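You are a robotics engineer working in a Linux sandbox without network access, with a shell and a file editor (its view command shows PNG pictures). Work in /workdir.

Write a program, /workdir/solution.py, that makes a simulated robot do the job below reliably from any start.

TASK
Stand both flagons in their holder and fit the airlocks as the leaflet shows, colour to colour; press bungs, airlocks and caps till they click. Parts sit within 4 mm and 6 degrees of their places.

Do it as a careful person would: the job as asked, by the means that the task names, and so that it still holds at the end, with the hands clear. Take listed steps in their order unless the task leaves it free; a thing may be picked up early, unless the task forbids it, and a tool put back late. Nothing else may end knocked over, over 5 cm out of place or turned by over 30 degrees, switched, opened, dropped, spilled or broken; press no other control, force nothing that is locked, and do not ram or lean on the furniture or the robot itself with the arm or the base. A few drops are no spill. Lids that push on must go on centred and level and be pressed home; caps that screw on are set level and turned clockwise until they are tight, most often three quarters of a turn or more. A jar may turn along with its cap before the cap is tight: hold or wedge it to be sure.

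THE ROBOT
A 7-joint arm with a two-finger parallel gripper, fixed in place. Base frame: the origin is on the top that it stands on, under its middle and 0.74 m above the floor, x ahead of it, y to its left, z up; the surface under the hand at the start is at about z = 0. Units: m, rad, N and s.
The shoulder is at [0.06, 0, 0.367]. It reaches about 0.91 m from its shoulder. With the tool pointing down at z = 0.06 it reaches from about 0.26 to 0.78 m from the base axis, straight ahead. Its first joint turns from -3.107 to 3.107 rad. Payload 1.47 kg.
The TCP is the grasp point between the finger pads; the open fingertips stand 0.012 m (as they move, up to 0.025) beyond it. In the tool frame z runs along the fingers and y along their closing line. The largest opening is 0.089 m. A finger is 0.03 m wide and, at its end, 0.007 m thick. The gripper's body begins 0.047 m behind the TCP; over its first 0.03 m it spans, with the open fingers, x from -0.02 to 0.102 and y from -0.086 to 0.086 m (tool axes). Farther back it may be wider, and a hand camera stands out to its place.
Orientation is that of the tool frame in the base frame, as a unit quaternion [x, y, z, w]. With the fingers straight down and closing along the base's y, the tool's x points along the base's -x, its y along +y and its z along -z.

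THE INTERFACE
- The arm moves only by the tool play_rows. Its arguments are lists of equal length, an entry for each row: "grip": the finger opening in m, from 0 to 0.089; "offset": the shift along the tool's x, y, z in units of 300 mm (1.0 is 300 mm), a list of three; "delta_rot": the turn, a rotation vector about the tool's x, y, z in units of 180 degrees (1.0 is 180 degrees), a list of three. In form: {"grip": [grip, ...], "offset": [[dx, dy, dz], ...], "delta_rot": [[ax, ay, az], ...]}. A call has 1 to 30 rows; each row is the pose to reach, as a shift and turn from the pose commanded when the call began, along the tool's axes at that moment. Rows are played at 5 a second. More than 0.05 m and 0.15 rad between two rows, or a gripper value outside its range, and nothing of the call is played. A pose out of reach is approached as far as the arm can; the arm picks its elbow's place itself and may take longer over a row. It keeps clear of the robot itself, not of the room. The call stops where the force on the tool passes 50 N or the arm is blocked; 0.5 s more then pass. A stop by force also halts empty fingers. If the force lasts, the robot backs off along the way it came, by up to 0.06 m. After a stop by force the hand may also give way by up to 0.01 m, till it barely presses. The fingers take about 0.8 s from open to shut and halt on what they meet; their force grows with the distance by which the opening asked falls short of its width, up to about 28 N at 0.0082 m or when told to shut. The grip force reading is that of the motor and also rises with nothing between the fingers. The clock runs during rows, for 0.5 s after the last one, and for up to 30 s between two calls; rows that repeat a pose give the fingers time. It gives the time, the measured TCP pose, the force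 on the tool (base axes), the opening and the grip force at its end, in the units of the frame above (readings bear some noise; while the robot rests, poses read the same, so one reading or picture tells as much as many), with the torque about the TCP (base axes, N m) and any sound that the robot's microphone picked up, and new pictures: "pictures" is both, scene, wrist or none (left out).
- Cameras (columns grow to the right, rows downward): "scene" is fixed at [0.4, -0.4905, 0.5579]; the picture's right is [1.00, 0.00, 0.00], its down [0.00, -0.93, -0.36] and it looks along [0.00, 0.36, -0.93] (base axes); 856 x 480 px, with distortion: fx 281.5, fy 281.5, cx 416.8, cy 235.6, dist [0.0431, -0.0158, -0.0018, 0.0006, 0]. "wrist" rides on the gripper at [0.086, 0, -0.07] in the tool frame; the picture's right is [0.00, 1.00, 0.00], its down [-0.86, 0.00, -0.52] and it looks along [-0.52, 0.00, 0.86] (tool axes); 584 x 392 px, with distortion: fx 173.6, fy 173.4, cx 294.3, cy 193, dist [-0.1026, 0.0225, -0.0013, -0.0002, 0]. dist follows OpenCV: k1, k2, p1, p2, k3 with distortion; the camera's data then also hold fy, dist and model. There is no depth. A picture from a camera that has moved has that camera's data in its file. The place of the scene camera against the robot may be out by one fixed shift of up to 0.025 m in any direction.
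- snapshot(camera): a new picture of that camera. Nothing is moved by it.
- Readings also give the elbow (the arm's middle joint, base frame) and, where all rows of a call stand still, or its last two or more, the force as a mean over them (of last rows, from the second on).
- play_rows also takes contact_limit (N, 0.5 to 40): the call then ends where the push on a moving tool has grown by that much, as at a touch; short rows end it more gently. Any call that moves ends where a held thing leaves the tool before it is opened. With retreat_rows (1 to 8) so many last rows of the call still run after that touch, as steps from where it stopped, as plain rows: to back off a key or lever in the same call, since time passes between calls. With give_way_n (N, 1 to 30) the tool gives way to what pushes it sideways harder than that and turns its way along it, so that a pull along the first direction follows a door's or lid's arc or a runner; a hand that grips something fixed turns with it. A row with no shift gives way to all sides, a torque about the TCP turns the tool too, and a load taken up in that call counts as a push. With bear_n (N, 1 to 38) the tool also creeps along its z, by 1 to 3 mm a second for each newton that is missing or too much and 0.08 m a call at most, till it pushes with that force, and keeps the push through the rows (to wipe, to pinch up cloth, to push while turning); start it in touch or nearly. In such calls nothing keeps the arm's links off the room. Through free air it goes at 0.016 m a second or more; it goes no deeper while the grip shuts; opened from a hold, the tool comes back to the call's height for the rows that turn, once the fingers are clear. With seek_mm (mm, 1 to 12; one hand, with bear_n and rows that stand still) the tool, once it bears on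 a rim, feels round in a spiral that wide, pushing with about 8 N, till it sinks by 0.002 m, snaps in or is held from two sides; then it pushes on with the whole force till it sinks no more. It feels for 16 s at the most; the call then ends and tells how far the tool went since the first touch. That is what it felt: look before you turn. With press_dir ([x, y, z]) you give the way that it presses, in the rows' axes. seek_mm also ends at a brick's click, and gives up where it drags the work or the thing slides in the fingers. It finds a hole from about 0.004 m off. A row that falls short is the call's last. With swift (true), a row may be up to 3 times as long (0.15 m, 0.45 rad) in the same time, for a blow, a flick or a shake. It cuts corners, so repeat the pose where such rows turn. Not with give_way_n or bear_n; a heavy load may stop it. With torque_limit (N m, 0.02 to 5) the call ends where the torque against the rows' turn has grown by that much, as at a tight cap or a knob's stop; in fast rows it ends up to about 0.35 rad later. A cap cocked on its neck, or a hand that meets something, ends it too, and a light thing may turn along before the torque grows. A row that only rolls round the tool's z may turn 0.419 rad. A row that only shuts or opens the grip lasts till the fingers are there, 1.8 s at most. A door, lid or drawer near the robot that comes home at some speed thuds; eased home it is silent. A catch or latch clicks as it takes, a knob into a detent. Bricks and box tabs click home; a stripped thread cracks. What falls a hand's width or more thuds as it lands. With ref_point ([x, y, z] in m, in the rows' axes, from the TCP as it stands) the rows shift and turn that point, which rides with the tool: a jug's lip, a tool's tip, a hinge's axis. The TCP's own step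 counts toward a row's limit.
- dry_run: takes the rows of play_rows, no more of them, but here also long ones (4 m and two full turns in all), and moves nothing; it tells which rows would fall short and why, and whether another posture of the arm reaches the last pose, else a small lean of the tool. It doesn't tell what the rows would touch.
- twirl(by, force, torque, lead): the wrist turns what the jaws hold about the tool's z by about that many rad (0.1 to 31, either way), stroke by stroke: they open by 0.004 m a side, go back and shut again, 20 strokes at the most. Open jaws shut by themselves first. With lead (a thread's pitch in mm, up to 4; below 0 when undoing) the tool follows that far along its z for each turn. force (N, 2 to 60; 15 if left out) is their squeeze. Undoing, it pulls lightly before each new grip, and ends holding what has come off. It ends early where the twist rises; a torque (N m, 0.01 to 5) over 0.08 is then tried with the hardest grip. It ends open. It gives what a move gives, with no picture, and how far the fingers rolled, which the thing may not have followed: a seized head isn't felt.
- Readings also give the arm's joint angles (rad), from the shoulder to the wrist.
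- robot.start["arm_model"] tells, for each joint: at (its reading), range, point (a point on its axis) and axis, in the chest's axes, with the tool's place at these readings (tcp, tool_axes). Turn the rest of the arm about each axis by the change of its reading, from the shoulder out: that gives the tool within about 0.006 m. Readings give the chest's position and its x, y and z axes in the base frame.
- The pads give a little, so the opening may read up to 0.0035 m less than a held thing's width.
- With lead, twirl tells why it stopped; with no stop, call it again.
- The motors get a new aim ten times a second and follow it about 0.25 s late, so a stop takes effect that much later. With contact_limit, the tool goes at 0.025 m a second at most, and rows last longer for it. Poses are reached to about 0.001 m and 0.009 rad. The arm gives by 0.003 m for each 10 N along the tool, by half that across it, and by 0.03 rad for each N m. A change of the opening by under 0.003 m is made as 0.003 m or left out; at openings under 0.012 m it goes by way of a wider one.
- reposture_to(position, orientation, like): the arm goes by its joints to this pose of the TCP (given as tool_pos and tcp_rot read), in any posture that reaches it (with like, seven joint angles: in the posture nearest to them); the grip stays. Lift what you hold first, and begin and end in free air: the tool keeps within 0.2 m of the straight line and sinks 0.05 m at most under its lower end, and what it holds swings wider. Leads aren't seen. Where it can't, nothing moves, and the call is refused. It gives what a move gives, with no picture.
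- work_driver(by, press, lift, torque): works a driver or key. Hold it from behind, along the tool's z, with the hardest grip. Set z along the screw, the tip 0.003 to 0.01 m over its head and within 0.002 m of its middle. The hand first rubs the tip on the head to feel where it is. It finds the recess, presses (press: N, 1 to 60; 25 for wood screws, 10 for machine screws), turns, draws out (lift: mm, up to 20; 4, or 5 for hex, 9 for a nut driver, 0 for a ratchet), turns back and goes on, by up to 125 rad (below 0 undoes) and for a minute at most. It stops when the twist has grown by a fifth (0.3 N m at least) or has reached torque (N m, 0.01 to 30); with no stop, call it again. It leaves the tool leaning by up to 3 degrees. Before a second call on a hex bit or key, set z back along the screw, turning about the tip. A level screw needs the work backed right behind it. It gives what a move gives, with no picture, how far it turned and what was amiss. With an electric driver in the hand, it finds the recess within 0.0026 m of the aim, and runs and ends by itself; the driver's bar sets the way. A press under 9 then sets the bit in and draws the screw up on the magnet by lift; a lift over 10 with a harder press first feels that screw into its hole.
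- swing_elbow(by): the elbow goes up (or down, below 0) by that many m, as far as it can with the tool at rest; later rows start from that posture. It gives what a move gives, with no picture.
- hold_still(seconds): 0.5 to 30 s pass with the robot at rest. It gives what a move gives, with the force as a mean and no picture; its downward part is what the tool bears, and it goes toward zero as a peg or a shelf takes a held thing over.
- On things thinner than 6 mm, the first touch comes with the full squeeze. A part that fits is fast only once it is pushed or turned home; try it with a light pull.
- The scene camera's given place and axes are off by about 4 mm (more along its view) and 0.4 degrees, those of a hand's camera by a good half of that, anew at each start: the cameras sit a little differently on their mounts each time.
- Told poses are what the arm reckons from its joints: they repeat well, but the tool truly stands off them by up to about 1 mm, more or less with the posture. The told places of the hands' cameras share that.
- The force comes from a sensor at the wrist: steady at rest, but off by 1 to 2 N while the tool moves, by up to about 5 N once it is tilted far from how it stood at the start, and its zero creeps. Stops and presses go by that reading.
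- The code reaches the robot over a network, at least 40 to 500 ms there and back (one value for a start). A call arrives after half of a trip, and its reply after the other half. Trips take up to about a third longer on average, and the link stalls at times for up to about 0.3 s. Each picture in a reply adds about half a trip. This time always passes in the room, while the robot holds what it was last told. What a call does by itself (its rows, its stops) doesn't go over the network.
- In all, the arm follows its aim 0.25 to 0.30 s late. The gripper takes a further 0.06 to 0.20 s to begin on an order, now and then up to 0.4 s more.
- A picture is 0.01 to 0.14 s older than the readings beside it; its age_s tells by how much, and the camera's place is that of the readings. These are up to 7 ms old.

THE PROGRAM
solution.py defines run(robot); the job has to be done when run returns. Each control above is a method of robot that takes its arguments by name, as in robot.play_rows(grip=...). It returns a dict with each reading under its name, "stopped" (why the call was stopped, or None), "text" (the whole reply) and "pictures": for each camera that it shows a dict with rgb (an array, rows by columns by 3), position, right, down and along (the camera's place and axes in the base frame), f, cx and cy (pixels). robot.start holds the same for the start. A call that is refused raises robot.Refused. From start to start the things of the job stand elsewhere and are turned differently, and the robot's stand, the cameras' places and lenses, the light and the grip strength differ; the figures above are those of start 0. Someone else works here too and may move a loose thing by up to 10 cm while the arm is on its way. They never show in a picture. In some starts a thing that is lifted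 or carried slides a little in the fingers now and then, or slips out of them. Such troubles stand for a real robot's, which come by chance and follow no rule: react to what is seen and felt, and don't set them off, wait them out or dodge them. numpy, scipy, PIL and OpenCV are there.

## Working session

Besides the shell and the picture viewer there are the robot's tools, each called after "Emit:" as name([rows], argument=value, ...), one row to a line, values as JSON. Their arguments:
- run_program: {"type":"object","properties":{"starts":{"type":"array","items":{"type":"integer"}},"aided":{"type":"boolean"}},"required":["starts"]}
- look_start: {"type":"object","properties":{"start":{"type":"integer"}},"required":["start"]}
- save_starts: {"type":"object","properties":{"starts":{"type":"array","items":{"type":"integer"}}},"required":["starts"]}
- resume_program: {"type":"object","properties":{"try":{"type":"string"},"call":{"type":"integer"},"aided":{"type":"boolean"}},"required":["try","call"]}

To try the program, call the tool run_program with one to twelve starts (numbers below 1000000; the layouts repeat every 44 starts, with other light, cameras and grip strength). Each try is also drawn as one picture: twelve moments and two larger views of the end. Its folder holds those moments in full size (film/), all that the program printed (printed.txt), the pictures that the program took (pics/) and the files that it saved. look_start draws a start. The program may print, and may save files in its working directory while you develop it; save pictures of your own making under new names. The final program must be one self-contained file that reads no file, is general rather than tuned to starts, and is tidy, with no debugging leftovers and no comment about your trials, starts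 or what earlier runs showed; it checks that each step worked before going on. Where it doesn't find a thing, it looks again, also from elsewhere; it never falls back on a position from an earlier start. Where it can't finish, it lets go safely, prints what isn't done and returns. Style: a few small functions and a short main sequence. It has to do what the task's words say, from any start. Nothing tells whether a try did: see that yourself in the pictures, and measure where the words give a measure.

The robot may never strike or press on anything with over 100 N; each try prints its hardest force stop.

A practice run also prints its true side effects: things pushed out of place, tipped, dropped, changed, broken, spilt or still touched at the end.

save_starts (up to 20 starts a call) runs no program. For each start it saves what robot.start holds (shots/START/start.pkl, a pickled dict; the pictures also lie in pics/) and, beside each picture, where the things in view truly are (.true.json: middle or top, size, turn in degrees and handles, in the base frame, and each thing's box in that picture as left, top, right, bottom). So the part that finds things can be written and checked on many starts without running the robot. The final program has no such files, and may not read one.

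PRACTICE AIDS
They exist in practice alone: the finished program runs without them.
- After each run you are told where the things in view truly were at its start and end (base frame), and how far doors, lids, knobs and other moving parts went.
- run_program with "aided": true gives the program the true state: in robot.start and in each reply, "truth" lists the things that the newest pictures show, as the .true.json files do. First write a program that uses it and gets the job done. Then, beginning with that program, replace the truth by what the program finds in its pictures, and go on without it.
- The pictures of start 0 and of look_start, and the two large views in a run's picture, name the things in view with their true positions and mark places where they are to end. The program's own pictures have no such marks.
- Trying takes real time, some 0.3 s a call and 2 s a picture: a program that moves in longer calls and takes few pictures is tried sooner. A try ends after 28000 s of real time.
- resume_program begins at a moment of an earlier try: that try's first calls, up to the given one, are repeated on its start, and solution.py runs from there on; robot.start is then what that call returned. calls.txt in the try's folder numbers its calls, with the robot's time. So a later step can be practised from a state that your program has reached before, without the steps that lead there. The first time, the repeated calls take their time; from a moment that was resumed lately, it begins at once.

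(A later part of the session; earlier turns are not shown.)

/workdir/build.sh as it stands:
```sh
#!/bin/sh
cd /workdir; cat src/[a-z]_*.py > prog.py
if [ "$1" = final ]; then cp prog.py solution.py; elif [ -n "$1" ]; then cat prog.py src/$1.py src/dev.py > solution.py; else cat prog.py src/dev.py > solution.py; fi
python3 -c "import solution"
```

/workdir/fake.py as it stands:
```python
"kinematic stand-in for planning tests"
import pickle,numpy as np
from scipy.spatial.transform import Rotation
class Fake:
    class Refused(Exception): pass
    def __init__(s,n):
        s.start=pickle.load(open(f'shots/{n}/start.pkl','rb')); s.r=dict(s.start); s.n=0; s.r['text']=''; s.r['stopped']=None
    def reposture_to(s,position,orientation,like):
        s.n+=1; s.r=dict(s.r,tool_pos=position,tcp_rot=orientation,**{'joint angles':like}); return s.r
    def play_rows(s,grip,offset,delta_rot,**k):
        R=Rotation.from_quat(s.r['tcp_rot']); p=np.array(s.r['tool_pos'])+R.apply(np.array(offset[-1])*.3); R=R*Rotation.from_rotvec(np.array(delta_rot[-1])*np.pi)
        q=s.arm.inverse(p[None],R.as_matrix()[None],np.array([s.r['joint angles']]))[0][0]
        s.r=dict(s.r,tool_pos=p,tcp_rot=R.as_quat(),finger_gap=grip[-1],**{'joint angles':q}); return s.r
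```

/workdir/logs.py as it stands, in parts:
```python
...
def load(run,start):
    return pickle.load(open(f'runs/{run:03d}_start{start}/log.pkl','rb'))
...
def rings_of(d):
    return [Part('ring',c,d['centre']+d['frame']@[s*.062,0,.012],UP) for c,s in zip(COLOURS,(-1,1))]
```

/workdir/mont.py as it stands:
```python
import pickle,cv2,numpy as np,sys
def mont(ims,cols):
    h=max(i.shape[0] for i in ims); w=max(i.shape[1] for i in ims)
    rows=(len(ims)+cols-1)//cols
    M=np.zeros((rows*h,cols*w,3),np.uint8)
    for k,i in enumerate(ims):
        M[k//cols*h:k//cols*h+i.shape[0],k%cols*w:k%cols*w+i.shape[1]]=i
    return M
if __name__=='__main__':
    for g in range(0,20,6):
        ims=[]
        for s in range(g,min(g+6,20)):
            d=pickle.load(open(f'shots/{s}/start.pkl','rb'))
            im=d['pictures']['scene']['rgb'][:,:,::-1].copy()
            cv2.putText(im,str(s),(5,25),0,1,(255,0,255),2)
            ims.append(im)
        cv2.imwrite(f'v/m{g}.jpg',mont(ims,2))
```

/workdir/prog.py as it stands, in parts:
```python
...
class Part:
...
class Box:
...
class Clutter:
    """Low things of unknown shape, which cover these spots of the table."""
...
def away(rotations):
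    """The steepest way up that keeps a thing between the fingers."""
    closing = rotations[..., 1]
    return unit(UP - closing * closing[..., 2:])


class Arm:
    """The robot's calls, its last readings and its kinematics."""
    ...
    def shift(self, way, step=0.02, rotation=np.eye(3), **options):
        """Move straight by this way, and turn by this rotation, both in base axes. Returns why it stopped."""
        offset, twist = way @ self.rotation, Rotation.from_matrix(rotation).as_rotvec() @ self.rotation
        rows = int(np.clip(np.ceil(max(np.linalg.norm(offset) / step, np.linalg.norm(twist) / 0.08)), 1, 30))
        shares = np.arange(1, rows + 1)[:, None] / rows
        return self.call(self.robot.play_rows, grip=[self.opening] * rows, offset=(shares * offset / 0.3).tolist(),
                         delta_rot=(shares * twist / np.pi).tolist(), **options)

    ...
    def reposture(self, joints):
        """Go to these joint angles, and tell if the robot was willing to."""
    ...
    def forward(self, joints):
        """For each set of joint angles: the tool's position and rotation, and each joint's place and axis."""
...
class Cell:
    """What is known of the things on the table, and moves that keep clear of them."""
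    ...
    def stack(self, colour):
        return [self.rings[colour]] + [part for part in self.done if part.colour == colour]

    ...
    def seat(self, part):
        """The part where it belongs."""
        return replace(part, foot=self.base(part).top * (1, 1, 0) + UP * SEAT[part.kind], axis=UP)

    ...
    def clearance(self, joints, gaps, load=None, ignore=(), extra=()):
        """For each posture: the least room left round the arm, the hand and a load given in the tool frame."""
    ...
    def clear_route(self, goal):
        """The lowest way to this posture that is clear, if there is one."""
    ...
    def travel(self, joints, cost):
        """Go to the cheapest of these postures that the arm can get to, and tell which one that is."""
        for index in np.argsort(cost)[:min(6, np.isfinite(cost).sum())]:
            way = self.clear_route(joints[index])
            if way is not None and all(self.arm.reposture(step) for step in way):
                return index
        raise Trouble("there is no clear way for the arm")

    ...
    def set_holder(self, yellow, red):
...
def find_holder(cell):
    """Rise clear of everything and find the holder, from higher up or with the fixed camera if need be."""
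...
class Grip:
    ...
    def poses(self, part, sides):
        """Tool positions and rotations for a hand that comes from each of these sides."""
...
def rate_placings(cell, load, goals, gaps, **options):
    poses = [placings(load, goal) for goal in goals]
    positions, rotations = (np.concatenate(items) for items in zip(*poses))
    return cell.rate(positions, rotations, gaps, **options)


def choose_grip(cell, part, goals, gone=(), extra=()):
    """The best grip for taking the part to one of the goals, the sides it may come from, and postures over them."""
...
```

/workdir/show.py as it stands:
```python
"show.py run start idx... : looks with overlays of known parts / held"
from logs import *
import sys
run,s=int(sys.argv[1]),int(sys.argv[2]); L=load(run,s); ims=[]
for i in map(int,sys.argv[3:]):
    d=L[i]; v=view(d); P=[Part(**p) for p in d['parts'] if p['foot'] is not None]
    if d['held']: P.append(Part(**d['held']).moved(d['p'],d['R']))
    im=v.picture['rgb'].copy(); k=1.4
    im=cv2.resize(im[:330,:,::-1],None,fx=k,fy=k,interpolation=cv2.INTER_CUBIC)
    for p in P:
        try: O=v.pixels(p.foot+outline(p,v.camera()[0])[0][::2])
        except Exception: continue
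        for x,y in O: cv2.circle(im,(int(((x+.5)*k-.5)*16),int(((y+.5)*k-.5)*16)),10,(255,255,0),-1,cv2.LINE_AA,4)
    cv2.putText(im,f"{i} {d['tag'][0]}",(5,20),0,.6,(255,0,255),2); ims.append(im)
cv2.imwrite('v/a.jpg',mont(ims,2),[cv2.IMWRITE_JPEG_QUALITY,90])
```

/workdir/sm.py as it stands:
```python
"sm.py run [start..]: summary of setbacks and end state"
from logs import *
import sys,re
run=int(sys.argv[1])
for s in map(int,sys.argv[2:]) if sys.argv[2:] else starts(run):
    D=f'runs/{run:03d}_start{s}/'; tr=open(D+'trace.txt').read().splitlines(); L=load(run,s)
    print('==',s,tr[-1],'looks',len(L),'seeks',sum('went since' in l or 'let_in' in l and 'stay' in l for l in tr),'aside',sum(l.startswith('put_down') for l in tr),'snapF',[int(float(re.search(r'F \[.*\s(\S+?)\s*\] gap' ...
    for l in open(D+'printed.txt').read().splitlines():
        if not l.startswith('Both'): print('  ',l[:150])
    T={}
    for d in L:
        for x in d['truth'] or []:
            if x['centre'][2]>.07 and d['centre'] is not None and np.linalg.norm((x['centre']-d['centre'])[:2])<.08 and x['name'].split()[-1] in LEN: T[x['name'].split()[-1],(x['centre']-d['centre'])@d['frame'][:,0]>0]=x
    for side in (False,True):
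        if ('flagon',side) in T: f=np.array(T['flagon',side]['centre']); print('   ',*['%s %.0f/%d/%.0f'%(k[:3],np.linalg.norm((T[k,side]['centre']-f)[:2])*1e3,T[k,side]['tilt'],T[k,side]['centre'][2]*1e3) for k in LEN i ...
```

Emit:
run_program(starts=[3,0,7,13], aided=true)

```text
start 3: the program ran to its end; ended at 863 s after 371 calls; force stops 2, the hardest at 179 N; side effects: brew root lock is still touched; picture: runs/025_start3/film.png
truly, at the start (base frame, m): flower brew flagon middle [0.281, 0.182, 0.068], turned -112.0 degrees; airlock bell middle [0.559, -0.329, 0.016], turned -53.0 degrees; root brew flagon middle [0.453, -0.324, 0.068], turned 13.0 degrees; airlock bell middle [0.22, -0.036, 0.016], turned 50.0 degrees; yellow bung middle [0.458, -0.065, 0.014], turned 147.0 degrees; yellow airlock middle [0.171, -0.079, 0.017], turned 110.0 degrees; yellow airlock cap middle [0.41, -0.507, 0.006], turned -31.0 degrees; red bung middle [0.332, -0.059, 0.014], turned 35.0 degrees; red airlock middle [0.145, -0.26, 0.017], turned 99.0 degrees; red airlock cap middle [0.335, -0.443, 0.006], turned 26.0 degrees
truly, at the end (base frame, m): flower brew flagon middle [0.374, -0.223, 0.08], turned -139.0 degrees; airlock bell middle [0.559, -0.329, 0.016], turned -53.0 degrees; root brew flagon middle [0.288, -0.135, 0.08], turned -25.0 degrees; airlock bell middle [0.22, -0.036, 0.016], turned 50.0 degrees; yellow bung middle [0.374, -0.223, 0.147], turned 103.0 degrees; yellow airlock middle [0.374, -0.223, 0.177], turned 114.0 degrees; yellow airlock cap middle [0.41, -0.507, 0.006], turned -31.0 degrees; red bung middle [0.288, -0.135, 0.147], turned -26.0 degrees; red airlock middle [0.314, -0.423, 0.319], turned 16.0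 degrees; red airlock cap middle [0.335, -0.443, 0.006], turned 26.0 degrees; airlock leaflet middle [0.109, -0.43, 0.133], turned 134.0 degrees; airlock block middle [0.216, -0.27, 0.017], turned 114.0 degrees; leaf blotter middle [0.569, -0.48, 0.016], turned -135.0 degrees; short slatted rest middle [0.6, -0.511, 0.007], turned 135.0 degrees; corrugated card middle [0.63, -0.541, 0.016], turned -135.0 degrees
Setback: the yellow flagon is not where it was.
Setback: the yellow flagon did not come up (stopped in row 5: the held thing left the tool; the commanded pose is now the measured one).
Setback: the red flagon did not come up (stopped in row 5: the held thing left the tool; the commanded pose is now the measured one).
Setback: the arm was stopped on its way (the force on the tool passed its limit at 179 N (the readings are from after the stop); the commanded pose is now the measured one).
Setback: the arm was stopped on its way (the force on the tool passed its limit at 50 N (the readings are from after the stop); the commanded pose is now the measured one).
Setback: there is no clear way for the arm.
Setback: there is no clear way for the arm.
Setback: there is no clear way for the arm.
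Setback: there is no clear way for the arm.
Setback: there is no clear way for the arm.
Setback: there is no clear way for the arm.
Setback: there is no clear way for the arm.
Setback: there is no clear way for the arm.
Stopped after too many setbacks. Not done: red airlock, yellow bell, red bell, yellow cap, red cap

start 0: the program ran to its end; ended at 708 s after 379 calls; force stops 0; side effects: none; picture: runs/025_start0/film.png
truly, at the start (base frame, m): flower brew flagon middle [0.085, -0.208, 0.068], turned 80.0 degrees; airlock bell middle [0.378, -0.687, 0.016], turned 60.0 degrees; root brew flagon middle [0.366, -0.392, 0.068], turned 82.0 degrees; airlock bell middle [0.174, -0.023, 0.016], turned -180.0 degrees; yellow bung middle [0.107, -0.585, 0.014], turned 141.0 degrees; yellow airlock middle [0.305, -0.183, 0.017], turned -81.0 degrees; yellow airlock cap middle [0.262, -0.657, 0.006], turned -21.0 degrees; red bung middle [0.353, -0.517, 0.014], turned -120.0 degrees; red airlock middle [0.267, -0.652, 0.028], turned -95.0 degrees; red airlock cap middle [0.381, -0.242, 0.006], turned -62.0 degrees
truly, at the end (base frame, m): flower brew flagon middle [0.209, -0.471, 0.08], turned 155.0 degrees; airlock bell middle [0.209, -0.349, 0.196], turned 136.0 degrees; root brew flagon middle [0.208, -0.349, 0.08], turned 81.0 degrees; airlock bell middle [0.212, -0.471, 0.196], turned -166.0 degrees; yellow bung middle [0.209, -0.471, 0.147], turned 127.0 degrees; yellow airlock middle [0.209, -0.471, 0.177], turned 38.0 degrees; yellow airlock cap middle [0.209, -0.471, 0.212], turned 25.0 degrees; red bung middle [0.208, -0.349, 0.147], turned -174.0 degrees; red airlock middle [0.208, -0.349, 0.177], turned -142.0 degrees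; red airlock cap middle [0.208, -0.349, 0.212], turned -59.0 degrees; airlock block middle [0.083, -0.41, 0.017], turned 90.0 degrees; airlock leaflet middle [-0.126, -0.414, 0.133], turned 90.0 degrees
Setback: the yellow bell is not where it was.
Both flagons stand in the holder with their airlocks fitted.

start 7: the program ran to its end; ended at 879 s after 404 calls; force stops 0; side effects: none; picture: runs/025_start7/film.png
truly, at the start (base frame, m): flower brew flagon middle [0.428, -0.003, 0.068], turned 52.0 degrees; airlock bell middle [0.389, -0.319, 0.016], turned 139.0 degrees; root brew flagon middle [0.507, -0.39, 0.068], turned -59.0 degrees; airlock bell middle [0.332, 0.077, 0.016], turned 116.0 degrees; yellow bung middle [0.672, -0.185, 0.014], turned 89.0 degrees; yellow airlock middle [0.342, -0.149, 0.049], turned 49.0 degrees; yellow airlock cap middle [0.388, -0.418, 0.006], turned -116.0 degrees; red bung middle [0.212, -0.159, 0.014], turned -42.0 degrees; red airlock middle [0.275, -0.194, 0.051], turned 86.0 degrees; red airlock cap middle [0.496, -0.111, 0.006], turned -43.0 degrees; airlock block middle [0.294, -0.227, 0.017], turned 120.0 degrees; leaf blotter middle [0.64, -0.48, 0.016], turned -135.0 degrees; airlock leaflet middle [0.136, -0.387, 0.133], turned 137.0 degrees; short slatted rest middle [0.67, -0.511, 0.007], turned 135.0 degrees
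truly, at the end (base frame, m): flower brew flagon middle [0.446, -0.222, 0.08], turned 50.0 degrees; airlock bell middle [0.36, -0.136, 0.196], turned 121.0 degrees; root brew flagon middle [0.357, -0.135, 0.08], turned -89.0 degrees; airlock bell middle [0.446, -0.222, 0.196], turned 71.0 degrees; yellow bung middle [0.446, -0.222, 0.147], turned 26.0 degrees; yellow airlock middle [0.446, -0.222, 0.177], turned 58.0 degrees; yellow airlock cap middle [0.446, -0.222, 0.212], turned -70.0 degrees; red bung middle [0.357, -0.135, 0.147], turned -11.0 degrees; red airlock middle [0.357, -0.135, 0.177], turned 177.0 degrees; red airlock cap middle [0.357, -0.135, 0.212], turned -118.0 degrees; airlock block middle [0.294, -0.226, 0.017], turned 120.0 degrees; airlock leaflet middle [0.136, -0.387, 0.133], turned 137.0 degrees
Setback: the fingers met something by the red bung.
Setback: the fingers met something by the red bung.
Both flagons stand in the holder with their airlocks fitted.

start 13: the program ran to its end; ended at 931 s after 455 calls; force stops 0; side effects: none; picture: runs/025_start13/film.png
truly, at the start (base frame, m): flower brew flagon middle [0.388, -0.294, 0.068], turned -108.0 degrees; airlock bell middle [0.302, -0.693, 0.016], turned 175.0 degrees; root brew flagon middle [0.078, -0.594, 0.068], turned -89.0 degrees; airlock bell middle [0.304, -0.368, 0.016], turned 63.0 degrees; yellow bung middle [0.235, -0.637, 0.014], turned 61.0 degrees; yellow airlock middle [0.14, -0.394, 0.017], turned 180.0 degrees; yellow airlock cap middle [0.363, -0.498, 0.006], turned -79.0 degrees; red bung middle [0.259, -0.235, 0.014], turned -18.0 degrees; red airlock middle [0.189, -0.494, 0.049], turned -38.0 degrees; red airlock cap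 middle [0.139, -0.197, 0.006], turned 94.0 degrees
truly, at the end (base frame, m): flower brew flagon middle [0.207, -0.473, 0.08], turned -93.0 degrees; airlock bell middle [0.207, -0.472, 0.196], turned 125.0 degrees; root brew flagon middle [0.209, -0.347, 0.08], turned -12.0 degrees; yellow bung middle [0.207, -0.473, 0.147], turned 30.0 degrees; yellow airlock middle [0.207, -0.473, 0.177], turned 26.0 degrees; yellow airlock cap middle [0.207, -0.473, 0.212], turned -124.0 degrees; red bung middle [0.209, -0.347, 0.147], turned -61.0 degrees; red airlock middle [0.209, -0.347, 0.177], turned -27.0 degrees; red airlock cap middle [0.209, -0.347, 0.212], turned -176.0 degrees; airlock block middle [0.097, -0.412, 0.017], turned 94.0 degrees; airlock leaflet middle [-0.105, -0.373, 0.133], turned 88.0 degrees
Setback: the red flagon is not where it was.
Setback: the yellow bell is not where it was.
Setback: there is no clear way for the arm.
Both flagons stand in the holder with their airlocks fitted.
```

```bash
cd /workdir; python3 sm.py 25
```

```text
== 0 real 845 cpu 70 looks 70 seeks 7 aside 1 snapF [20, 22, 21, 17, 25, 13]
   Setback: the yellow bell is not where it was.
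    fla 0/0/80 bun 0/0/147 air 0/0/177 bel 2/5/196 cap 0/0/212
    fla 0/0/80 bun 0/0/147 air 0/0/177 bel 1/0/196 cap 0/0/212
== 3 real 1100 cpu 238 looks 69 seeks 3 aside 3 snapF [1, 22, 24]
   Setback: the yellow flagon is not where it was.
   Setback: the yellow flagon did not come up (stopped in row 5: the held thing left the tool; the commanded pose is now the measured one).
   Setback: the red flagon did not come up (stopped in row 5: the held thing left the tool; the commanded pose is now the measured one).
   Setback: the arm was stopped on its way (the force on the tool passed its limit at 179 N (the readings are from after the stop); the commanded pose is
   Setback: the arm was stopped on its way (the force on the tool passed its limit at 50 N (the readings are from after the stop); the commanded pose is 
   Setback: there is no clear way for the arm.
   Setback: there is no clear way for the arm.
   Setback: there is no clear way for the arm.
   Setback: there is no clear way for the arm.
   Setback: there is no clear way for the arm.
   Setback: there is no clear way for the arm.
   Setback: there is no clear way for the arm.
   Setback: there is no clear way for the arm.
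   Stopped after too many setbacks. Not done: red airlock, yellow bell, red bell, yellow cap, red cap
    fla 0/0/80 bun 0/0/147 air 0/0/177
    fla 0/0/80 bun 0/0/147
== 7 real 993 cpu 85 looks 76 seeks 6 aside 1 snapF [22, 25, 24, 19, 24, 23]
   Setback: the fingers met something by the red bung.
   Setback: the fingers met something by the red bung.
    fla 0/0/80 bun 0/0/147 air 0/0/177 bel 0/0/196 cap 0/0/212
    fla 0/0/80 bun 0/0/147 air 0/0/177 bel 3/0/196 cap 0/0/212
== 13 real 1093 cpu 96 looks 85 seeks 3 aside 3 snapF [21, 0, 24, 23, 15, 20]
   Setback: the red flagon is not where it was.
   Setback: the yellow bell is not where it was.
   Setback: there is no clear way for the arm.
    fla 0/0/80 bun 0/0/147 air 0/0/177 bel 1/0/196 cap 0/0/212
    fla 0/0/80 bun 0/0/147 air 0/0/177 bel 2/0/196 cap 0/0/212
```

```bash
cd /workdir; grep -B22 -A12 "179 N" runs/025_start3/trace.txt | head -42 | sed 's/  */ /g' | cut -c1-150; tail -12 runs/025_start3/calls.txt | cut -c1-330; python3 show.py 25 3 67 68
```

```text
refine red flagon n1 4.1 foot [ 454.1 -458. 33.3] tilt 88.3 err [-2. 0.5 -0.7] truetilt 90
 184 shift close_in p [ 451.9 -335.9 80.6] F [ 0.1 -0.2 0.1] gap 61.5 
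LOOK 44 close_in pick
refine red flagon n1 3.7 foot [ 456. -457. 33.6] tilt 88.6 err [-1.3 1.4 -0.8] truetilt 90
 186 shift close_in p [ 452. -335.2 45.4] F [ 0. -0.6 0.8] gap 61.5 
 187 stay grip p [ 452.1 -334.8 45.4] F [-0.1 0.7 0.1] gap 38.5 
 188 shift pick p [ 451.8 -334.2 95.3] F [ 0.5 -0.5 -3.9] gap 38.0 
pick red flagon ok
choose_grip red flagon none
choose_grip red flagon none
choose_grip red flagon none
choose_grip red flagon none
choose_grip red flagon none
choose_grip red flagon none
choose_grip red flagon none
choose_grip red flagon none
choose_grip red flagon none
choose_grip red flagon none
choose_grip red flagon none
choose_grip red flagon none
 189 reposture travel p [ 451.3 -334.7 159.5] F [ 0.4 -1. -4.2] gap 38.0 
 190 reposture travel p [ 515.6 -165.1 159.8] F [ 1.3 -0.4 -4.4] gap 38.0 
 191 reposture travel p [ 517.7 -166.7 129.7] F [ 0.2 -0.2 -4.2] gap 37.5 the force on the tool passed its limit at 179 N (the readings are from after
!! put_down the arm was stopped on its way (the force on the tool passed its limit at 179 N (the readings are from after the stop); the commanded pose
!! fit the arm was stopped on its way (the force on the tool passed its limit at 179 N (the readings are from after the stop); the commanded pose is n
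 192 shift let_go p [ 517.3 -166.2 180.3] F [ 0.4 -0.4 -4. ] gap 37.5 
choose_grip red flagon none
choose_grip red flagon none
choose_grip red flagon none
choose_grip red flagon none
choose_grip red flagon none
choose_grip red flagon none
choose_grip red flagon none
choose_grip red flagon none
choose_grip red flagon none
choose_grip red flagon none
choose_grip red flagon none
343 760.2 s reposture_to
344 762.2 s reposture_to
345 763.5 s reposture_to
346 765.1 s reposture_to
347 766.5 s play_rows
348 777.1 s play_rows
349 790.0 s play_rows
350 805.8 s play_rows
351 822.7 s play_rows
352 839.7 s reposture_to
353 841.9 s play_rows
354 862.8 s play_rows
```

View /workdir/runs/025_start3/film.png

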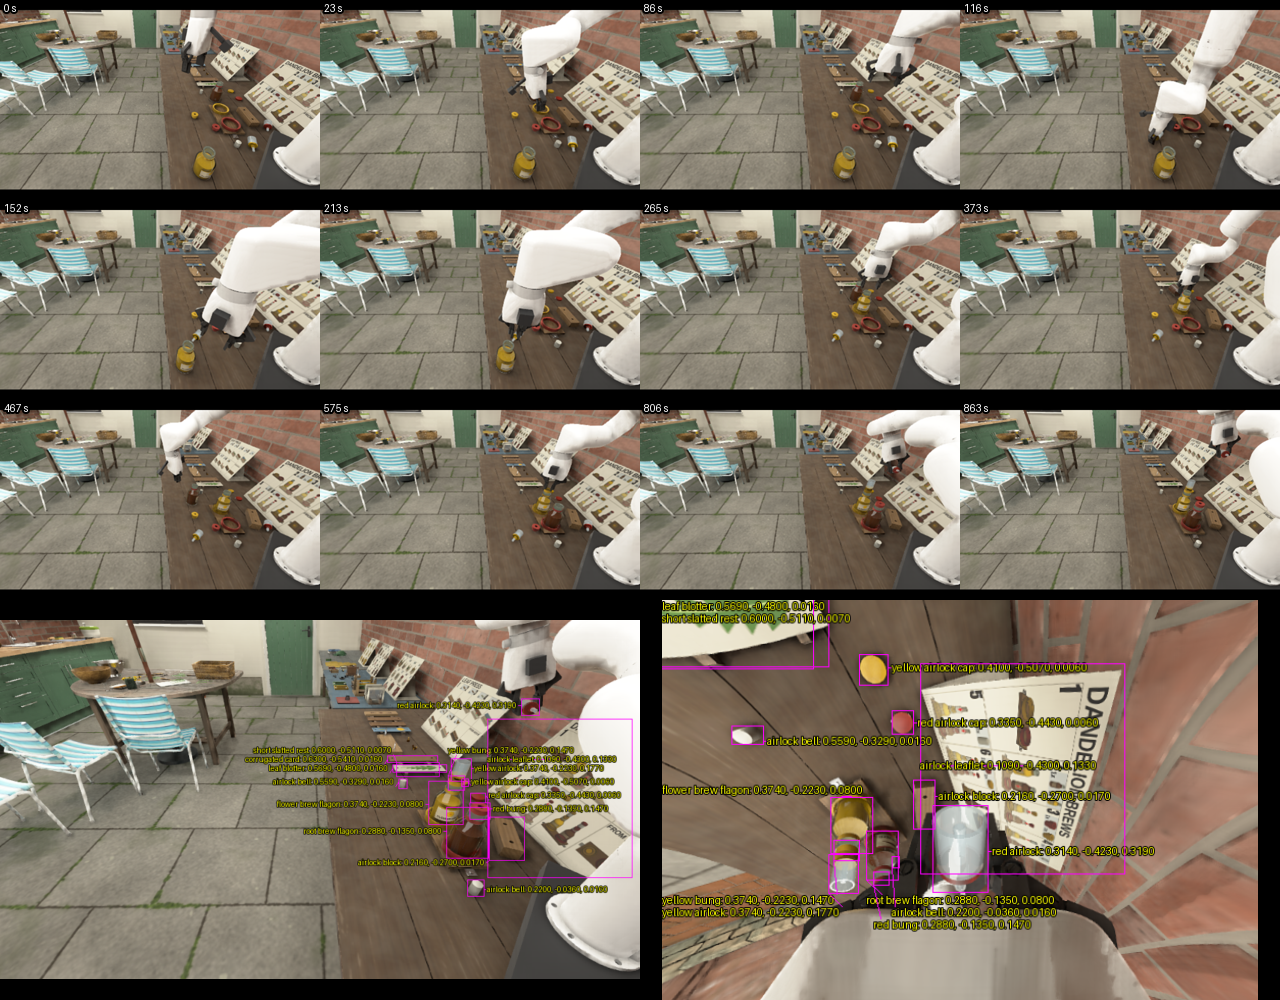

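```bash
cd /workdir && sed 's/  */ /g; s/stopped in row \([0-9]*\): \(.\{28\}\)[^;]*;\? the commanded pose[^.]*/STOP\1 \2/' runs/025_start3/trace.txt | uniq | awk '/pick yellow flagon|choose_grip yellow flagon/{f=1} f' | grep -v "^LOOK.*look_at\|reposture travel\|refine.* n[3-9] 0\|^!! fit\|close_in\|^lightness" | uniq | cut -c1-135 | head -75; echo ...; tail -42 runs/025_start3/trace.txt | uniq | sed 's/  */ /g' | cut -c1-150 | head -3; grep -A28 "pick red airlock ok" runs/025_start3/trace.txt | uniq | sed 's/  */ /g' | cut -c1-170
```

```text
choose_grip yellow flagon lean 0 flip 1 low 0.108 play 0.022 cost 1.7
 56 stay grip p [385.6 70.9 209.1] F [0.2 0.1 0.2] gap 62.0 
refine yellow flagon n1 4.3 foot [281.2 182.5 -0. ] tilt 0.0 err [ 0.2 0.5 -0.5] truetilt 0
refine yellow flagon n1 0.0 foot [307.8 186.3 -0. ] tilt 0.0 err [-36.2 -24.7 -0.5] truetilt 0
!! pick the yellow flagon is not where it was
 61 shift let_go p [281.3 182.5 217.2] F [ 0.3 -0.4 0.3] gap 62.0 
refine yellow flagon n3 5.1 foot [344.5 210. -0. ] tilt 0.0 err [ 0.5 -1. -0.5] truetilt 0
refine yellow flagon n3 5.1 foot [344.4 210. -0. ] tilt 0.0 err [ 0.4 -1. -0.5] truetilt 0
refine yellow flagon n3 5.1 foot [344.5 210. -0. ] tilt 0.0 err [ 0.5 -1. -0.5] truetilt 0
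search yellow flagon ok [344.5 210. -0. ] [0. 0. 1.] err [ 0.5 -1. -0.5] truetilt 0
choose_grip yellow flagon lean 0 flip 1 low 0.108 play 0.022 cost 0.7
choose_grip yellow flagon lean 0 flip 1 low 0.108 play 0.022 cost 0.5
 73 stay grip p [272.7 161.6 210.2] F [-0.1 -0.1 0.1] gap 62.0 
refine yellow flagon n1 4.1 foot [344.6 211.5 -0. ] tilt 0.0 err [ 0.6 0.5 -0.5] truetilt 0
refine yellow flagon n1 4.0 foot [344.3 211.9 -0. ] tilt 0.0 err [ 0.3 0.9 -0.5] truetilt 0
 79 stay grip p [343.6 212. 131.3] F [-0.8 -0.8 0.3] gap 38.5 
 80 shift pick p [344.1 211.6 181.6] F [ 0. -0.6 0.5] gap 0.0 STOP5 the held thing left the tool
!! pick the yellow flagon did not come up (STOP5 the held thing left the tool
 81 shift let_go p [343.7 211.7 231.6] F [ 0.3 -1. 0.3] gap 0.0 
 82 stay grip p [343.8 211.8 231.5] F [ 0.1 -0.9 0.6] gap 14.0 
 83 shift release p [343.7 211.6 281.9] F [ 0.4 -0.5 0. ] gap 14.0 
refine yellow flagon n3 3.7 foot [344.7 209.2 0. ] tilt 0.0 err [ 0.7 -0.8 -0.5] truetilt 0
refine yellow flagon n3 3.6 foot [344.7 209.2 -0. ] tilt 0.0 err [ 0.7 -0.8 -0.5] truetilt 0
refine yellow flagon n3 3.6 foot [344.7 209.2 0. ] tilt 0.0 err [ 0.7 -0.8 -0.5] truetilt 0
refine yellow flagon n3 3.7 foot [344.7 209.2 0. ] tilt 0.0 err [ 0.7 -0.8 -0.5] truetilt 0
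refine yellow flagon n3 2.4 foot [344.5 209.3 34. ] tilt 0.0 err [ 0.5 -0.7 33.5] truetilt 0
refine yellow flagon n3 3.6 foot [344.7 209.2 -0. ] tilt 0.0 err [ 0.7 -0.8 -0.5] truetilt 0
refine yellow flagon n3 1.1 foot [341.6 212.8 135. ] tilt 180.0 err [-2.4 2.8 -0.5] truetilt 0
search yellow flagon ok [344.7 209.2 0. ] [0. 0. 1.] err [ 0.7 -0.8 -0.5] truetilt 0
choose_grip yellow flagon lean 0 flip 1 low 0.108 play 0.022 cost 0.6
choose_grip yellow flagon lean 0 flip 1 low 0.108 play 0.022 cost 0.7
 95 stay grip p [335.6 190.6 209.6] F [ 0.4 -0.3 0.5] gap 62.5 
refine yellow flagon n1 4.6 foot [344.1 209.6 -0. ] tilt 0.0 err [ 0.1 -0.4 -0.5] truetilt 0
refine yellow flagon n1 4.3 foot [343.8 209.9 0. ] tilt 0.0 err [-0.2 -0.1 -0.5] truetilt 0
 102 stay grip p [343.7 210. 131.8] F [ 0. -1.2 0.6] gap 38.5 
 103 shift pick p [342.7 209.8 181.7] F [ 0.2 -0.2 -4.5] gap 38.5 
pick yellow flagon ok
LOOK 26 insert fit
sight_load [ 374.8 -222.4 67.7] [-0.1 0.2 57.3] err [-0.3 0.9 1.2] truetilt 1
align yellow ring 0.68 [ 373.8 -222.2 12. ]
sight_mouth [ 373.8 -222.2 12. ] 
 110 shift bring p [ 373.5 -222. 165.7] F [ 0.5 -0.5 -4.2] gap 38.5 
 111 shift let_in p [ 373.3 -222.2 143.8] F [-0.1 -0.7 -2.4] gap 38.5 STOP30 the force on the tool change
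 112 stay grip p [ 373.3 -222.2 143.7] F [ 0.2 -0.4 0.5] gap 52.0 
 113 shift release p [ 373.4 -222.4 194. ] F [ 0.6 -0.2 0.6] gap 52.0 
insert yellow flagon ok
LOOK 27 inspect fit
align yellow flagon 0.43 [ 372.4 -222.1 12. ]
inspect yellow flagon ok [ 372.4 -222.1 12. ] [-0. 0. 1.] err [-1.6 0.9 -0.5] truetilt 0
choose_grip red flagon lean 15 flip -1 low 0.108 play 0.022 cost 0.1
 115 stay grip p [ 373.5 -222.4 193.7] F [ 0.6 -0.2 0.3] gap 62.0 
refine red flagon n1 1.7 foot [ 451.3 -323.5 -0. ] tilt 0.0 err [-1.7 0.5 -0.5] truetilt 0
refine red flagon n1 2.3 foot [ 451.9 -322.7 -0. ] tilt 0.0 err [-1.1 1.3 -0.5] truetilt 0
 122 stay grip p [ 451.6 -323.7 134.4] F [ 1.7 -0.9 0.3] gap 38.7 
 123 shift pick p [ 451.3 -323.6 184. ] F [ 0.5 -0.4 -0.1] gap 0.0 STOP5 the held thing left the tool
!! pick the red flagon did not come up (STOP5 the held thing left the tool
 124 shift let_go p [ 450.7 -324. 234.1] F [ 0.9 -0.6 0.3] gap 0.0 
 125 stay grip p [ 450.7 -324. 233.9] F [ 0.8 -0.9 0.3] gap 14.0 
 126 shift release p [ 450.4 -323.9 284.4] F [ 0.5 -0.8 0.2] gap 14.0 
refine red flagon n3 3.4 foot [ 330.2 -407.3 37.9] tilt 90.1 err [ 1.4 -0.2 1.7] truetilt 90
refine red flagon n3 2.9 foot [ 318.9 -409.8 21.9] tilt 82.4 err [-3.8 -0.6 -5.3] truetilt 90
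refine red flagon n3 1.2 foot [ 361.8 -387.9 71.6] tilt 103.9 err [18.9 6.9 19.4] truetilt 90
search red flagon ok [ 330.2 -407.3 37.9] [-0.5 0.9 -0. ] err [ 1.4 -0.2 1.7] truetilt 90
choose_grip red flagon none
choose_grip red flagon lean 90 flip -1 low 0.035 play 0.017 cost 0.7
choose_grip red flagon lean 90 flip -1 low 0.035 play 0.017 cost 0.9
 137 stay grip p [ 451.6 -344.4 210. ] F [ 0.6 -0.3 0.5] gap 88.7 
refine red flagon n1 2.8 foot [ 327. -408.3 37.9] tilt 90.1 err [-0.1 -0.4 1.7] truetilt 90
refine red flagon n1 1.9 foot [ 326.6 -407.6 37.9] tilt 90.1 err [-0.3 0.4 1.8] truetilt 90
 143 stay grip p [ 304.8 -362.2 41. ] F [ 0.6 -0.7 0.6] gap 71.5 
 144 shift pick p [ 305.6 -362.7 90.3] F [ 0.1 -0.3 -4.2] gap 71.5 
pick red flagon ok
choose_grip red flagon none
 146 shift put_down p [ 472. -401. 40.8] F [ 1. -0.5 -2.4] gap 71.5 STOP17 the force on the tool change
 147 stay grip p [ 471.6 -400.1 40.7] F [0.9 0.2 0.9] gap 86.0 
...
choose_grip red airlock lean 75 flip -1 low 0.054 play 0.022 cost 0.9
choose_grip red airlock lean 60 flip 1 low 0.04 play 0.022 cost 1.2
choose_grip red airlock lean 60 flip 1 low 0.054 play 0.022 cost 1.0
pick red airlock ok
 338 reposture travel p [ 147.6 -230.2 120.3] F [-1.1 0.6 1. ] gap 33.5 
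 339 reposture travel insert REFUSED it found no way there; nothing moved
!! insert there is no clear way for the arm
!! fit there is no clear way for the arm
 340 shift let_go p [ 147.4 -230.5 170. ] F [-1. 0.8 0.6] gap 33.5 
choose_grip red airlock lean 60 flip 1 low 0.04 play 0.022 cost 0.5
choose_grip red airlock lean 60 flip 1 low 0.04 play 0.022 cost 1.1
choose_grip red airlock lean 60 flip 1 low 0.04 play 0.022 cost 1.0
choose_grip red airlock lean 60 flip -1 low 0.04 play 0.022 cost 2.6
choose_grip red airlock lean 60 flip 1 low 0.04 play 0.022 cost 1.3
choose_grip red airlock lean 60 flip 1 low 0.04 play 0.022 cost 1.7
choose_grip red airlock lean 90 flip -1 low 0.04 play 0.022 cost 1.9
choose_grip red airlock lean 75 flip -1 low 0.04 play 0.022 cost 1.4
choose_grip red airlock lean 75 flip -1 low 0.04 play 0.022 cost 1.6
choose_grip red airlock lean 60 flip 1 low 0.04 play 0.022 cost 0.7
choose_grip red airlock lean 60 flip 1 low 0.04 play 0.022 cost 1.1
choose_grip red airlock lean 60 flip 1 low 0.04 play 0.022 cost 1.3
 341 reposture travel p [ 176.5 -317.2 372.6] F [-1.1 0.9 0.8] gap 33.5 
 342 reposture travel put_down REFUSED it found no way there; nothing moved
 343 reposture travel put_down REFUSED it found no way there; nothing moved
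 344 reposture travel put_down REFUSED it found no way there; nothing moved
 345 reposture travel put_down REFUSED it found no way there; nothing moved
 346 reposture travel p [ 195.5 -414.1 435. ] F [ 0.3 0.8 -0.1] gap 33.5 
 347 reposture travel p [ 318.1 -418.5 492.5] F [ 1.2 0.7 -0.5] gap 33.5 
 348 reposture travel p [ 475.4 -317.6 392. ] F [ 0.8 0.6 -0.2] gap 33.5 
 349 reposture travel put_down REFUSED it found no way there; nothing moved
 350 reposture travel p [ 408.8 -383.3 347.3] F [ 1.8 -0.1 0.1] gap 33.5 
 351 reposture travel p [ 336.7 -429.5 278.2] F [ 2.4 -0.7 -1.2] gap 33.5 
```

```bash
cd /workdir && grep -A100 "pick red airlock ok" runs/025_start3/trace.txt | grep -v "choose_grip\|^!! fit" | sed 's/  */ /g' | cut -c1-130 | tail -n +17 | head -14; cat >> logs.py <<'E'
def cell_at(run,s,i):
    from fake import Fake
    L=load(run,s); d=L[i]; r=Fake(s%44); cell=Cell(r); r.arm=cell.arm; cell.table=d['table']; cell.mount=d['mount']
    cell.set_holder(*rings_of(d)); cell.parts=[Part(**p) for p in d['parts']]; cell.done=[cell.parts[k] for k in d['done']]
    for k,x in d['furniture'].items():
        if 'tree' in x: o=Clutter.__new__(Clutter); o.tree=x['tree']
        else: o=Box(**x)
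        cell.furniture[k]=o
    cell.held=d['held'] and Part(**d['held'])
    r.r=dict(r.r,tool_pos=d['p'],tcp_rot=Rotation.from_matrix(d['R']).as_quat(),finger_gap=d['gap'],**{'joint angles':d['q']}); cell.arm.reply=r.r
    return cell,L
E
cat > t4.py <<'E'
from logs import *
cell,L=cell_at(25,3,-1); arm=cell.arm; p=cell.parts[5]
print(L[-1]['q'],L[-1]['p'],L[-1]['R'][:,2])
grip,sides,J,C=choose_grip(cell,p,[cell.seat(p)]); side=sides[C.argmin()]; print(grip,side)
P,R=(x[0] for x in grip.poses(p,side[None])); arm.shift(P+away(R)*.05-arm.position,rotation=R@arm.rotation.T); arm.grip(.0335); cell.held=grip.load(p,side); p.foot=None
J,C=rate_placings(cell,cell.held,[cell.seat(p)],[.047],heights=(0,.055),ignore=cell.stack('red'))
print(arm.joints,C.round(0))
for i in np.argsort(C)[:3]:
    w=cell.clear_route(J[i]); print('goal',J[i],C[i])
    if w is not None: print(np.c_[w,arm.forward(w)[0],arm.forward(w)[2][:,4]].round(2))
E
python3 t4.py
```

```text
 352 reposture travel p [ 314.8 -421.6 206.1] F [ 2.8 -0.5 -0.9] gap 33.5 
 353 reposture travel put_down REFUSED it found no way there; nothing moved
!! put_down there is no clear way for the arm
 354 shift let_go p [ 318.1 -418.5 216.2] F [ 2.9 -0.5 -1.6] gap 33.5 out of reach, approached as far as the arm can: row 2 (row 2
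!! put_down there is no clear way for the arm
 355 shift let_go p [ 320.1 -415.8 225.1] F [ 2.9 -0.5 -1. ] gap 33.5 out of reach, approached as far as the arm can: row 2 (row 2
!! put_down there is no clear way for the arm
 356 shift let_go p [ 322.7 -412.2 234. ] F [ 2.9 0.2 -1.5] gap 33.5 out of reach, approached as far as the arm can: row 2 (row 2:
!! put_down there is no clear way for the arm
 357 shift let_go p [ 324.4 -409.4 242.6] F [ 2.7 0. -1. ] gap 33.5 out of reach, approached as far as the arm can: row 2 (row 2: 
 358 reposture travel put_down REFUSED it found no way there; nothing moved
 359 reposture travel put_down REFUSED it found no way there; nothing moved
 360 reposture travel put_down REFUSED it found no way there; nothing moved
!! put_down there is no clear way for the arm
[-1.215  0.19  -0.035  2.883  0.037  0.045  0.155] [ 0.147 -0.276  0.064] [ 0.003 -0.024 -1.   ]
Grip(low=0.04, width=0.034, lean=np.float64(1.5707963267948966), inset=np.float64(0.014), flip=1, play=0.01, manner='from the top') [0. 0. 1.]
[-1.226  0.114 -0.035  2.895 -0.006  0.107  0.184] [inf  3.  3.  3. inf inf inf inf inf inf inf inf inf inf inf inf inf  3. 10. inf inf inf inf inf]
goal [ 0.027  0.578  0.     2.051 -0.556  2.017  2.88 ] 3.2746128347413435
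goal [ 0.157  0.489  0.     2.216 -0.676  1.92   2.874] 3.3593400958326374
goal [-1.214  0.496  0.     2.203  0.667  1.927 -2.874] 3.4192072393975246
[[-0.95 -0.2  -0.03  3.02  1.83  0.06 -2.01  0.15 -0.23  0.12  0.16 -0.15  0.36]
 [-1.65 -0.35 -0.02  3.05  0.98  0.98 -2.62  0.18 -0.18  0.16  0.04 -0.16  0.38]
 [-1.4   0.24 -0.01  2.5   0.64  1.57 -2.89  0.23 -0.15  0.21  0.11 -0.32  0.35]
 [-1.21  0.5   0.    2.2   0.67  1.93 -2.87  0.28 -0.14  0.25  0.2  -0.38  0.32]]
```

```bash
cd /workdir && cat > src/exp2.py <<'E'


def run(robot):
    cell=Cell(robot); arm=cell.arm; find_holder(cell); rng=np.random.default_rng(0); out=[]
    arm.grip(.04)
    home=np.array([0,0,0,2.2,0,.94,0.]); cell.travel(home[None],np.zeros(1))
    n=0
    while n<150:
        q=np.clip(arm.joints+rng.uniform(-1,1,7)*(.4,.4,0,.4,.8,.6,1.2),(-.6,-.8,0,2.5,-2.2,-1,-2.95),(.8,.9,0,3.12,2.2,2.6,2.95)); q[2]=0
        line=np.linspace(arm.joints,q,10); P=arm.forward(line)[0]
        if cell.clearance(line,[.04]).min()<.002 or (P[:,2].min()<.17 and n) or P[-1,2]<.17: 
            if rng.random()<.002: n+=1
            continue
        n+=1; q0=arm.joints; t=arm.reply['time_s']
        try: ok=arm.reposture(q)
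        except Trouble as e: ok=str(e)
        out.append((q0,q,ok,arm.joints,arm.reply['time_s']-t))
    _pk.dump(out,open('probe.pkl','wb'))
E
./build.sh exp2
```

```text
(no output)
```

Emit:
run_program(starts=[3])

```text
start 3: the program ran to its end; ended at 259 s after 155 calls; force stops 0; side effects: none; picture: runs/026_start3/film.png
truly, at the start (base frame, m): flower brew flagon middle [0.281, 0.182, 0.068], turned -112.0 degrees; airlock bell middle [0.559, -0.329, 0.016], turned -53.0 degrees; root brew flagon middle [0.453, -0.324, 0.068], turned 13.0 degrees; airlock bell middle [0.22, -0.036, 0.016], turned 50.0 degrees; yellow bung middle [0.458, -0.065, 0.014], turned 147.0 degrees; yellow airlock middle [0.171, -0.079, 0.017], turned 110.0 degrees; yellow airlock cap middle [0.41, -0.507, 0.006], turned -31.0 degrees; red bung middle [0.332, -0.059, 0.014], turned 35.0 degrees; red airlock middle [0.145, -0.26, 0.017], turned 99.0 degrees; red airlock cap middle [0.335, -0.443, 0.006], turned 26.0 degrees
truly, at the end (base frame, m): flower brew flagon middle [0.296, 0.179, 0.068], turned -99.0 degrees; airlock bell middle [0.559, -0.329, 0.016], turned -53.0 degrees; root brew flagon middle [0.453, -0.324, 0.068], turned 13.0 degrees; airlock bell middle [0.22, -0.036, 0.016], turned 50.0 degrees; yellow bung middle [0.458, -0.065, 0.014], turned 147.0 degrees; yellow airlock middle [0.171, -0.079, 0.017], turned 110.0 degrees; yellow airlock cap middle [0.41, -0.507, 0.006], turned -31.0 degrees; red bung middle [0.332, -0.059, 0.014], turned 35.0 degrees; red airlock middle [0.145, -0.26, 0.017], turned 99.0 degrees; red airlock cap middle [0.335, -0.443, 0.006], turned 26.0 degrees; airlock block middle [0.242,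 -0.267, 0.017], turned 135.0 degrees
```

```bash
cd /workdir && python3 - <<'E'
from logs import *
from fake import Fake
np.set_printoptions(precision=2)
O=pickle.load(open('runs/026_start3/probe.pkl','rb')); arm=Arm(Fake(3)); print(len(O),sum(o[2]==True for o in O))
for q0,q,ok,q1,t in O:
    P,R,pl,_=arm.forward(q[None]); e=abs(q1-q).max()
    if ok!=True or e>.06: print(q,ok,'err %.2f'%e if ok else '',(q1-q) if ok else '','t %.1f'%t,P[0])
A=np.array([o[1] for o in O if o[2]==True]); print(A.min(0),A.max(0)); print(np.sort([o[4] for o in O])[-8:])
E
```

```text
149 123
[ 0.58 -0.18  0.    3.08  1.31  1.42  0.59] False   t 0.0 [0.04 0.26 0.23]
[ 0.23 -0.39  0.    2.5   2.04  2.6  -0.38] False   t 0.0 [0.18 0.21 0.71]
[ 0.8  -0.8   0.    3.12  2.2   1.99  1.01] False   t 0.0 [0.06 0.29 0.56]
[ 0.8  -0.38  0.    3.12  2.2   2.6   0.09] False   t 0.0 [0.08 0.24 0.58]
[0.6  0.06 0.   2.57 2.13 1.4  0.72] True err 0.21 [-0.21  0.    0.21 -0.   -0.01 -0.01 -0.  ] t 2.9 [0.34 0.43 0.35]
[0.46 0.23 0.   2.71 2.2  1.24 1.35] True err 0.07 [-0.07 -0.    0.07 -0.    0.   -0.01 -0.01] t 1.9 [0.35 0.34 0.19]
[-0.23  0.05  0.    2.63  1.85  1.37  2.95] True err 0.19 [ 0.19  0.   -0.19  0.    0.01  0.01  0.  ] t 1.9 [0.5  0.12 0.3 ]
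[0.26 0.05 0.   3.12 2.2  1.59 2.95] False   t 0.0 [0.28 0.26 0.24]
[-0.15  0.78  0.    2.5   2.06  2.16  2.95] False   t 0.0 [0.49 0.16 0.25]
[-0.58  0.06  0.    2.5   2.2   1.5   2.95] True err 0.16 [ 0.15 -0.   -0.16 -0.   -0.    0.01  0.01] t 1.8 [ 0.58 -0.11  0.41]
[-0.32 -0.68  0.    2.75  2.2   1.45  2.27] True err 0.07 [ 0.07 -0.   -0.06 -0.   -0.01 -0.03 -0.02] t 2.3 [0.46 0.07 0.6 ]
[ 0.27 -0.79  0.    3.12  2.2   1.89  1.02] False   t 0.0 [0.23 0.26 0.54]
[ 0.08 -0.8   0.    3.1   1.58  1.58  0.72] False   t 0.0 [0.23 0.26 0.39]
[ 0.5  -0.51  0.    3.12  2.2   2.27  2.74] False   t 0.0 [0.15 0.27 0.55]
[ 0.57 -0.25  0.    3.12  2.2   1.69  1.59] False   t 0.0 [0.2  0.34 0.35]
[ 0.12 -0.17  0.    3.07  1.45  1.96  2.95] False   t 0.0 [0.15 0.27 0.37]
[ 0.23 -0.41  0.    3.12  1.95  1.31  2.63] False   t 0.0 [0.28 0.26 0.29]
[-0.15 -0.56  0.    3.11  2.2   0.98  1.89] False   t 0.0 [0.41 0.08 0.29]
[-0.31  0.05  0.    2.5   2.2   1.74  2.77] True err 0.14 [ 0.14 -0.   -0.14  0.    0.01  0.    0.  ] t 2.6 [0.57 0.06 0.47]
[-0.6   0.21  0.    2.5   1.42  1.77  2.95] True err 0.07 [ 0.07 -0.   -0.07  0.    0.01  0.01 -0.  ] t 1.5 [0.45 0.04 0.32]
[-0.6   0.48  0.    2.57  2.16  2.04  2.95] False   t 0.0 [ 0.53 -0.07  0.33]
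[-0.13  0.08  0.    2.5   1.76  2.42  2.95] True err 0.10 [-0.1  -0.    0.1   0.   -0.   -0.01  0.  ] t 2.3 [0.37 0.18 0.54]
[-0.54  0.53  0.    2.54  2.2   2.6   1.87] False   t 0.0 [ 0.48 -0.07  0.44]
[-0.13 -0.01  0.    2.75  1.    1.37  2.95] True err 0.15 [-0.15 -0.    0.15  0.    0.   -0.    0.  ] t 1.2 [0.27 0.16 0.21]
[-0.54 -0.06  0.    2.89  1.    1.37  2.95] True err 0.06 [ 0.06 -0.   -0.06 -0.   -0.   -0.    0.  ] t 1.3 [0.27 0.09 0.21]
[-0.48 -0.14  0.    2.93  2.2   2.45  2.63] False   t 0.0 [0.38 0.03 0.55]
[ 0.13 -0.01  0.    2.73  1.6   1.85  2.95] True err 0.08 [-0.08  0.    0.08 -0.    0.    0.    0.  ] t 2.5 [0.29 0.29 0.38]
[0.51 0.09 0.   2.5  1.64 2.14 1.37] False   t 0.0 [0.2  0.36 0.47]
[ 0.11 -0.02  0.    2.82  1.41  1.76  1.75] True err 0.07 [ 0.06  0.01 -0.07 -0.   -0.    0.   -0.  ] t 1.8 [0.23 0.27 0.32]
[0.02 0.06 0.   2.5  0.95 1.61 0.01] True err 0.08 [ 0.08 -0.   -0.08 -0.    0.    0.   -0.  ] t 1.5 [0.29 0.21 0.28]
[-0.2  -0.    0.    2.5   1.29  1.29 -0.84] True err 0.19 [ 0.19  0.   -0.18 -0.   -0.    0.    0.  ] t 2.8 [0.45 0.13 0.28]
[ 0.31  0.01  0.    2.7   1.18  2.11 -2.78] True err 0.12 [-0.12 -0.    0.11  0.    0.   -0.    0.01] t 2.2 [0.14 0.27 0.4 ]
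[-0.56 -0.01  0.    2.5   1.12  1.99 -1.73] True err 0.19 [ 0.19  0.   -0.19  0.    0.   -0.   -0.01] t 1.6 [0.36 0.08 0.39]
[-0.53 -0.07  0.    2.5   1.84  1.43 -2.78] True err 0.18 [ 0.18 -0.   -0.18  0.   -0.   -0.01 -0.01] t 2.2 [ 0.55 -0.03  0.41]
[-0.6   0.06  0.    2.56  2.2   1.21 -2.95] True err 0.22 [ 0.21  0.01 -0.22 -0.   -0.01  0.01  0.01] t 1.4 [ 0.56 -0.14  0.32]
[ 0.25  0.14  0.    2.5   2.2   1.19 -0.37] True err 0.09 [ 0.09 -0.   -0.09  0.    0.    0.01  0.01] t 2.6 [0.51 0.28 0.3 ]
[0.54 0.02 0.   2.69 1.66 2.1  0.04] True err 0.07 [-0.07 -0.    0.07 -0.   -0.   -0.    0.  ] t 1.7 [0.16 0.35 0.44]
[ 0.74 -0.27  0.    2.66  1.38  2.38  0.87] True err 0.06 [-0.06 -0.    0.06 -0.    0.    0.02  0.  ] t 2.0 [0.02 0.26 0.53]
[ 0.72 -0.8   0.    3.12  1.46  1.23  1.17] False   t 0.0 [0.09 0.3  0.31]
[0.64 0.48 0.   2.99 1.96 1.96 2.95] False   t 0.0 [0.12 0.34 0.24]
[0.31 0.37 0.   3.05 2.2  2.04 2.47] False   t 0.0 [0.27 0.29 0.27]
[0.78 0.37 0.   2.54 2.09 2.13 1.51] True err 0.08 [-0.08 -0.    0.08 -0.   -0.03 -0.03 -0.01] t 2.4 [0.2  0.45 0.4 ]
[0.43 0.2  0.   2.7  2.2  2.42 0.49] True err 0.08 [ 0.07 -0.   -0.08  0.    0.01  0.01  0.01] t 2.2 [0.31 0.31 0.49]
[-0.23  0.9   0.    2.86  1.95  2.6  -1.37] False   t 0.0 [0.38 0.11 0.28]
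[-0.5   0.47  0.    2.5   1.61  2.6  -1.87] False   t 0.0 [0.41 0.03 0.45]
[-0.12  0.2   0.    2.5   0.59  2.6  -0.76] False   t 0.0 [0.18 0.09 0.45]
[-0.6   0.07  0.    2.5   0.78  2.06 -0.22] True err 0.14 [ 0.14  0.   -0.14 -0.    0.    0.01 -0.01] t 2.4 [0.28 0.07 0.35]
[ 0.02 -0.28  0.    2.89  1.64  2.41 -0.02] False   t 0.0 [0.21 0.22 0.53]
[-0.05  0.01  0.    2.5   2.04  1.95  0.92] False   t 0.0 [0.47 0.21 0.52]
[-0.05 -0.8   0.    3.08  1.73  2.6  -0.41] False   t 0.0 [0.1  0.19 0.58]
[-0.06 -0.8   0.    2.5   2.05  2.5   1.08] True err 0.07 [ 0.07 -0.   -0.04 -0.   -0.04 -0.04 -0.02] t 1.5 [0.11 0.18 0.76]
[-0.6  -0.8   0.    2.5   0.22  0.77 -2.95] [0.8  0.9  0.   3.07 2.2  2.6  2.95]
[2.7 2.8 2.8 2.8 2.9 2.9 2.9 3.4]
```

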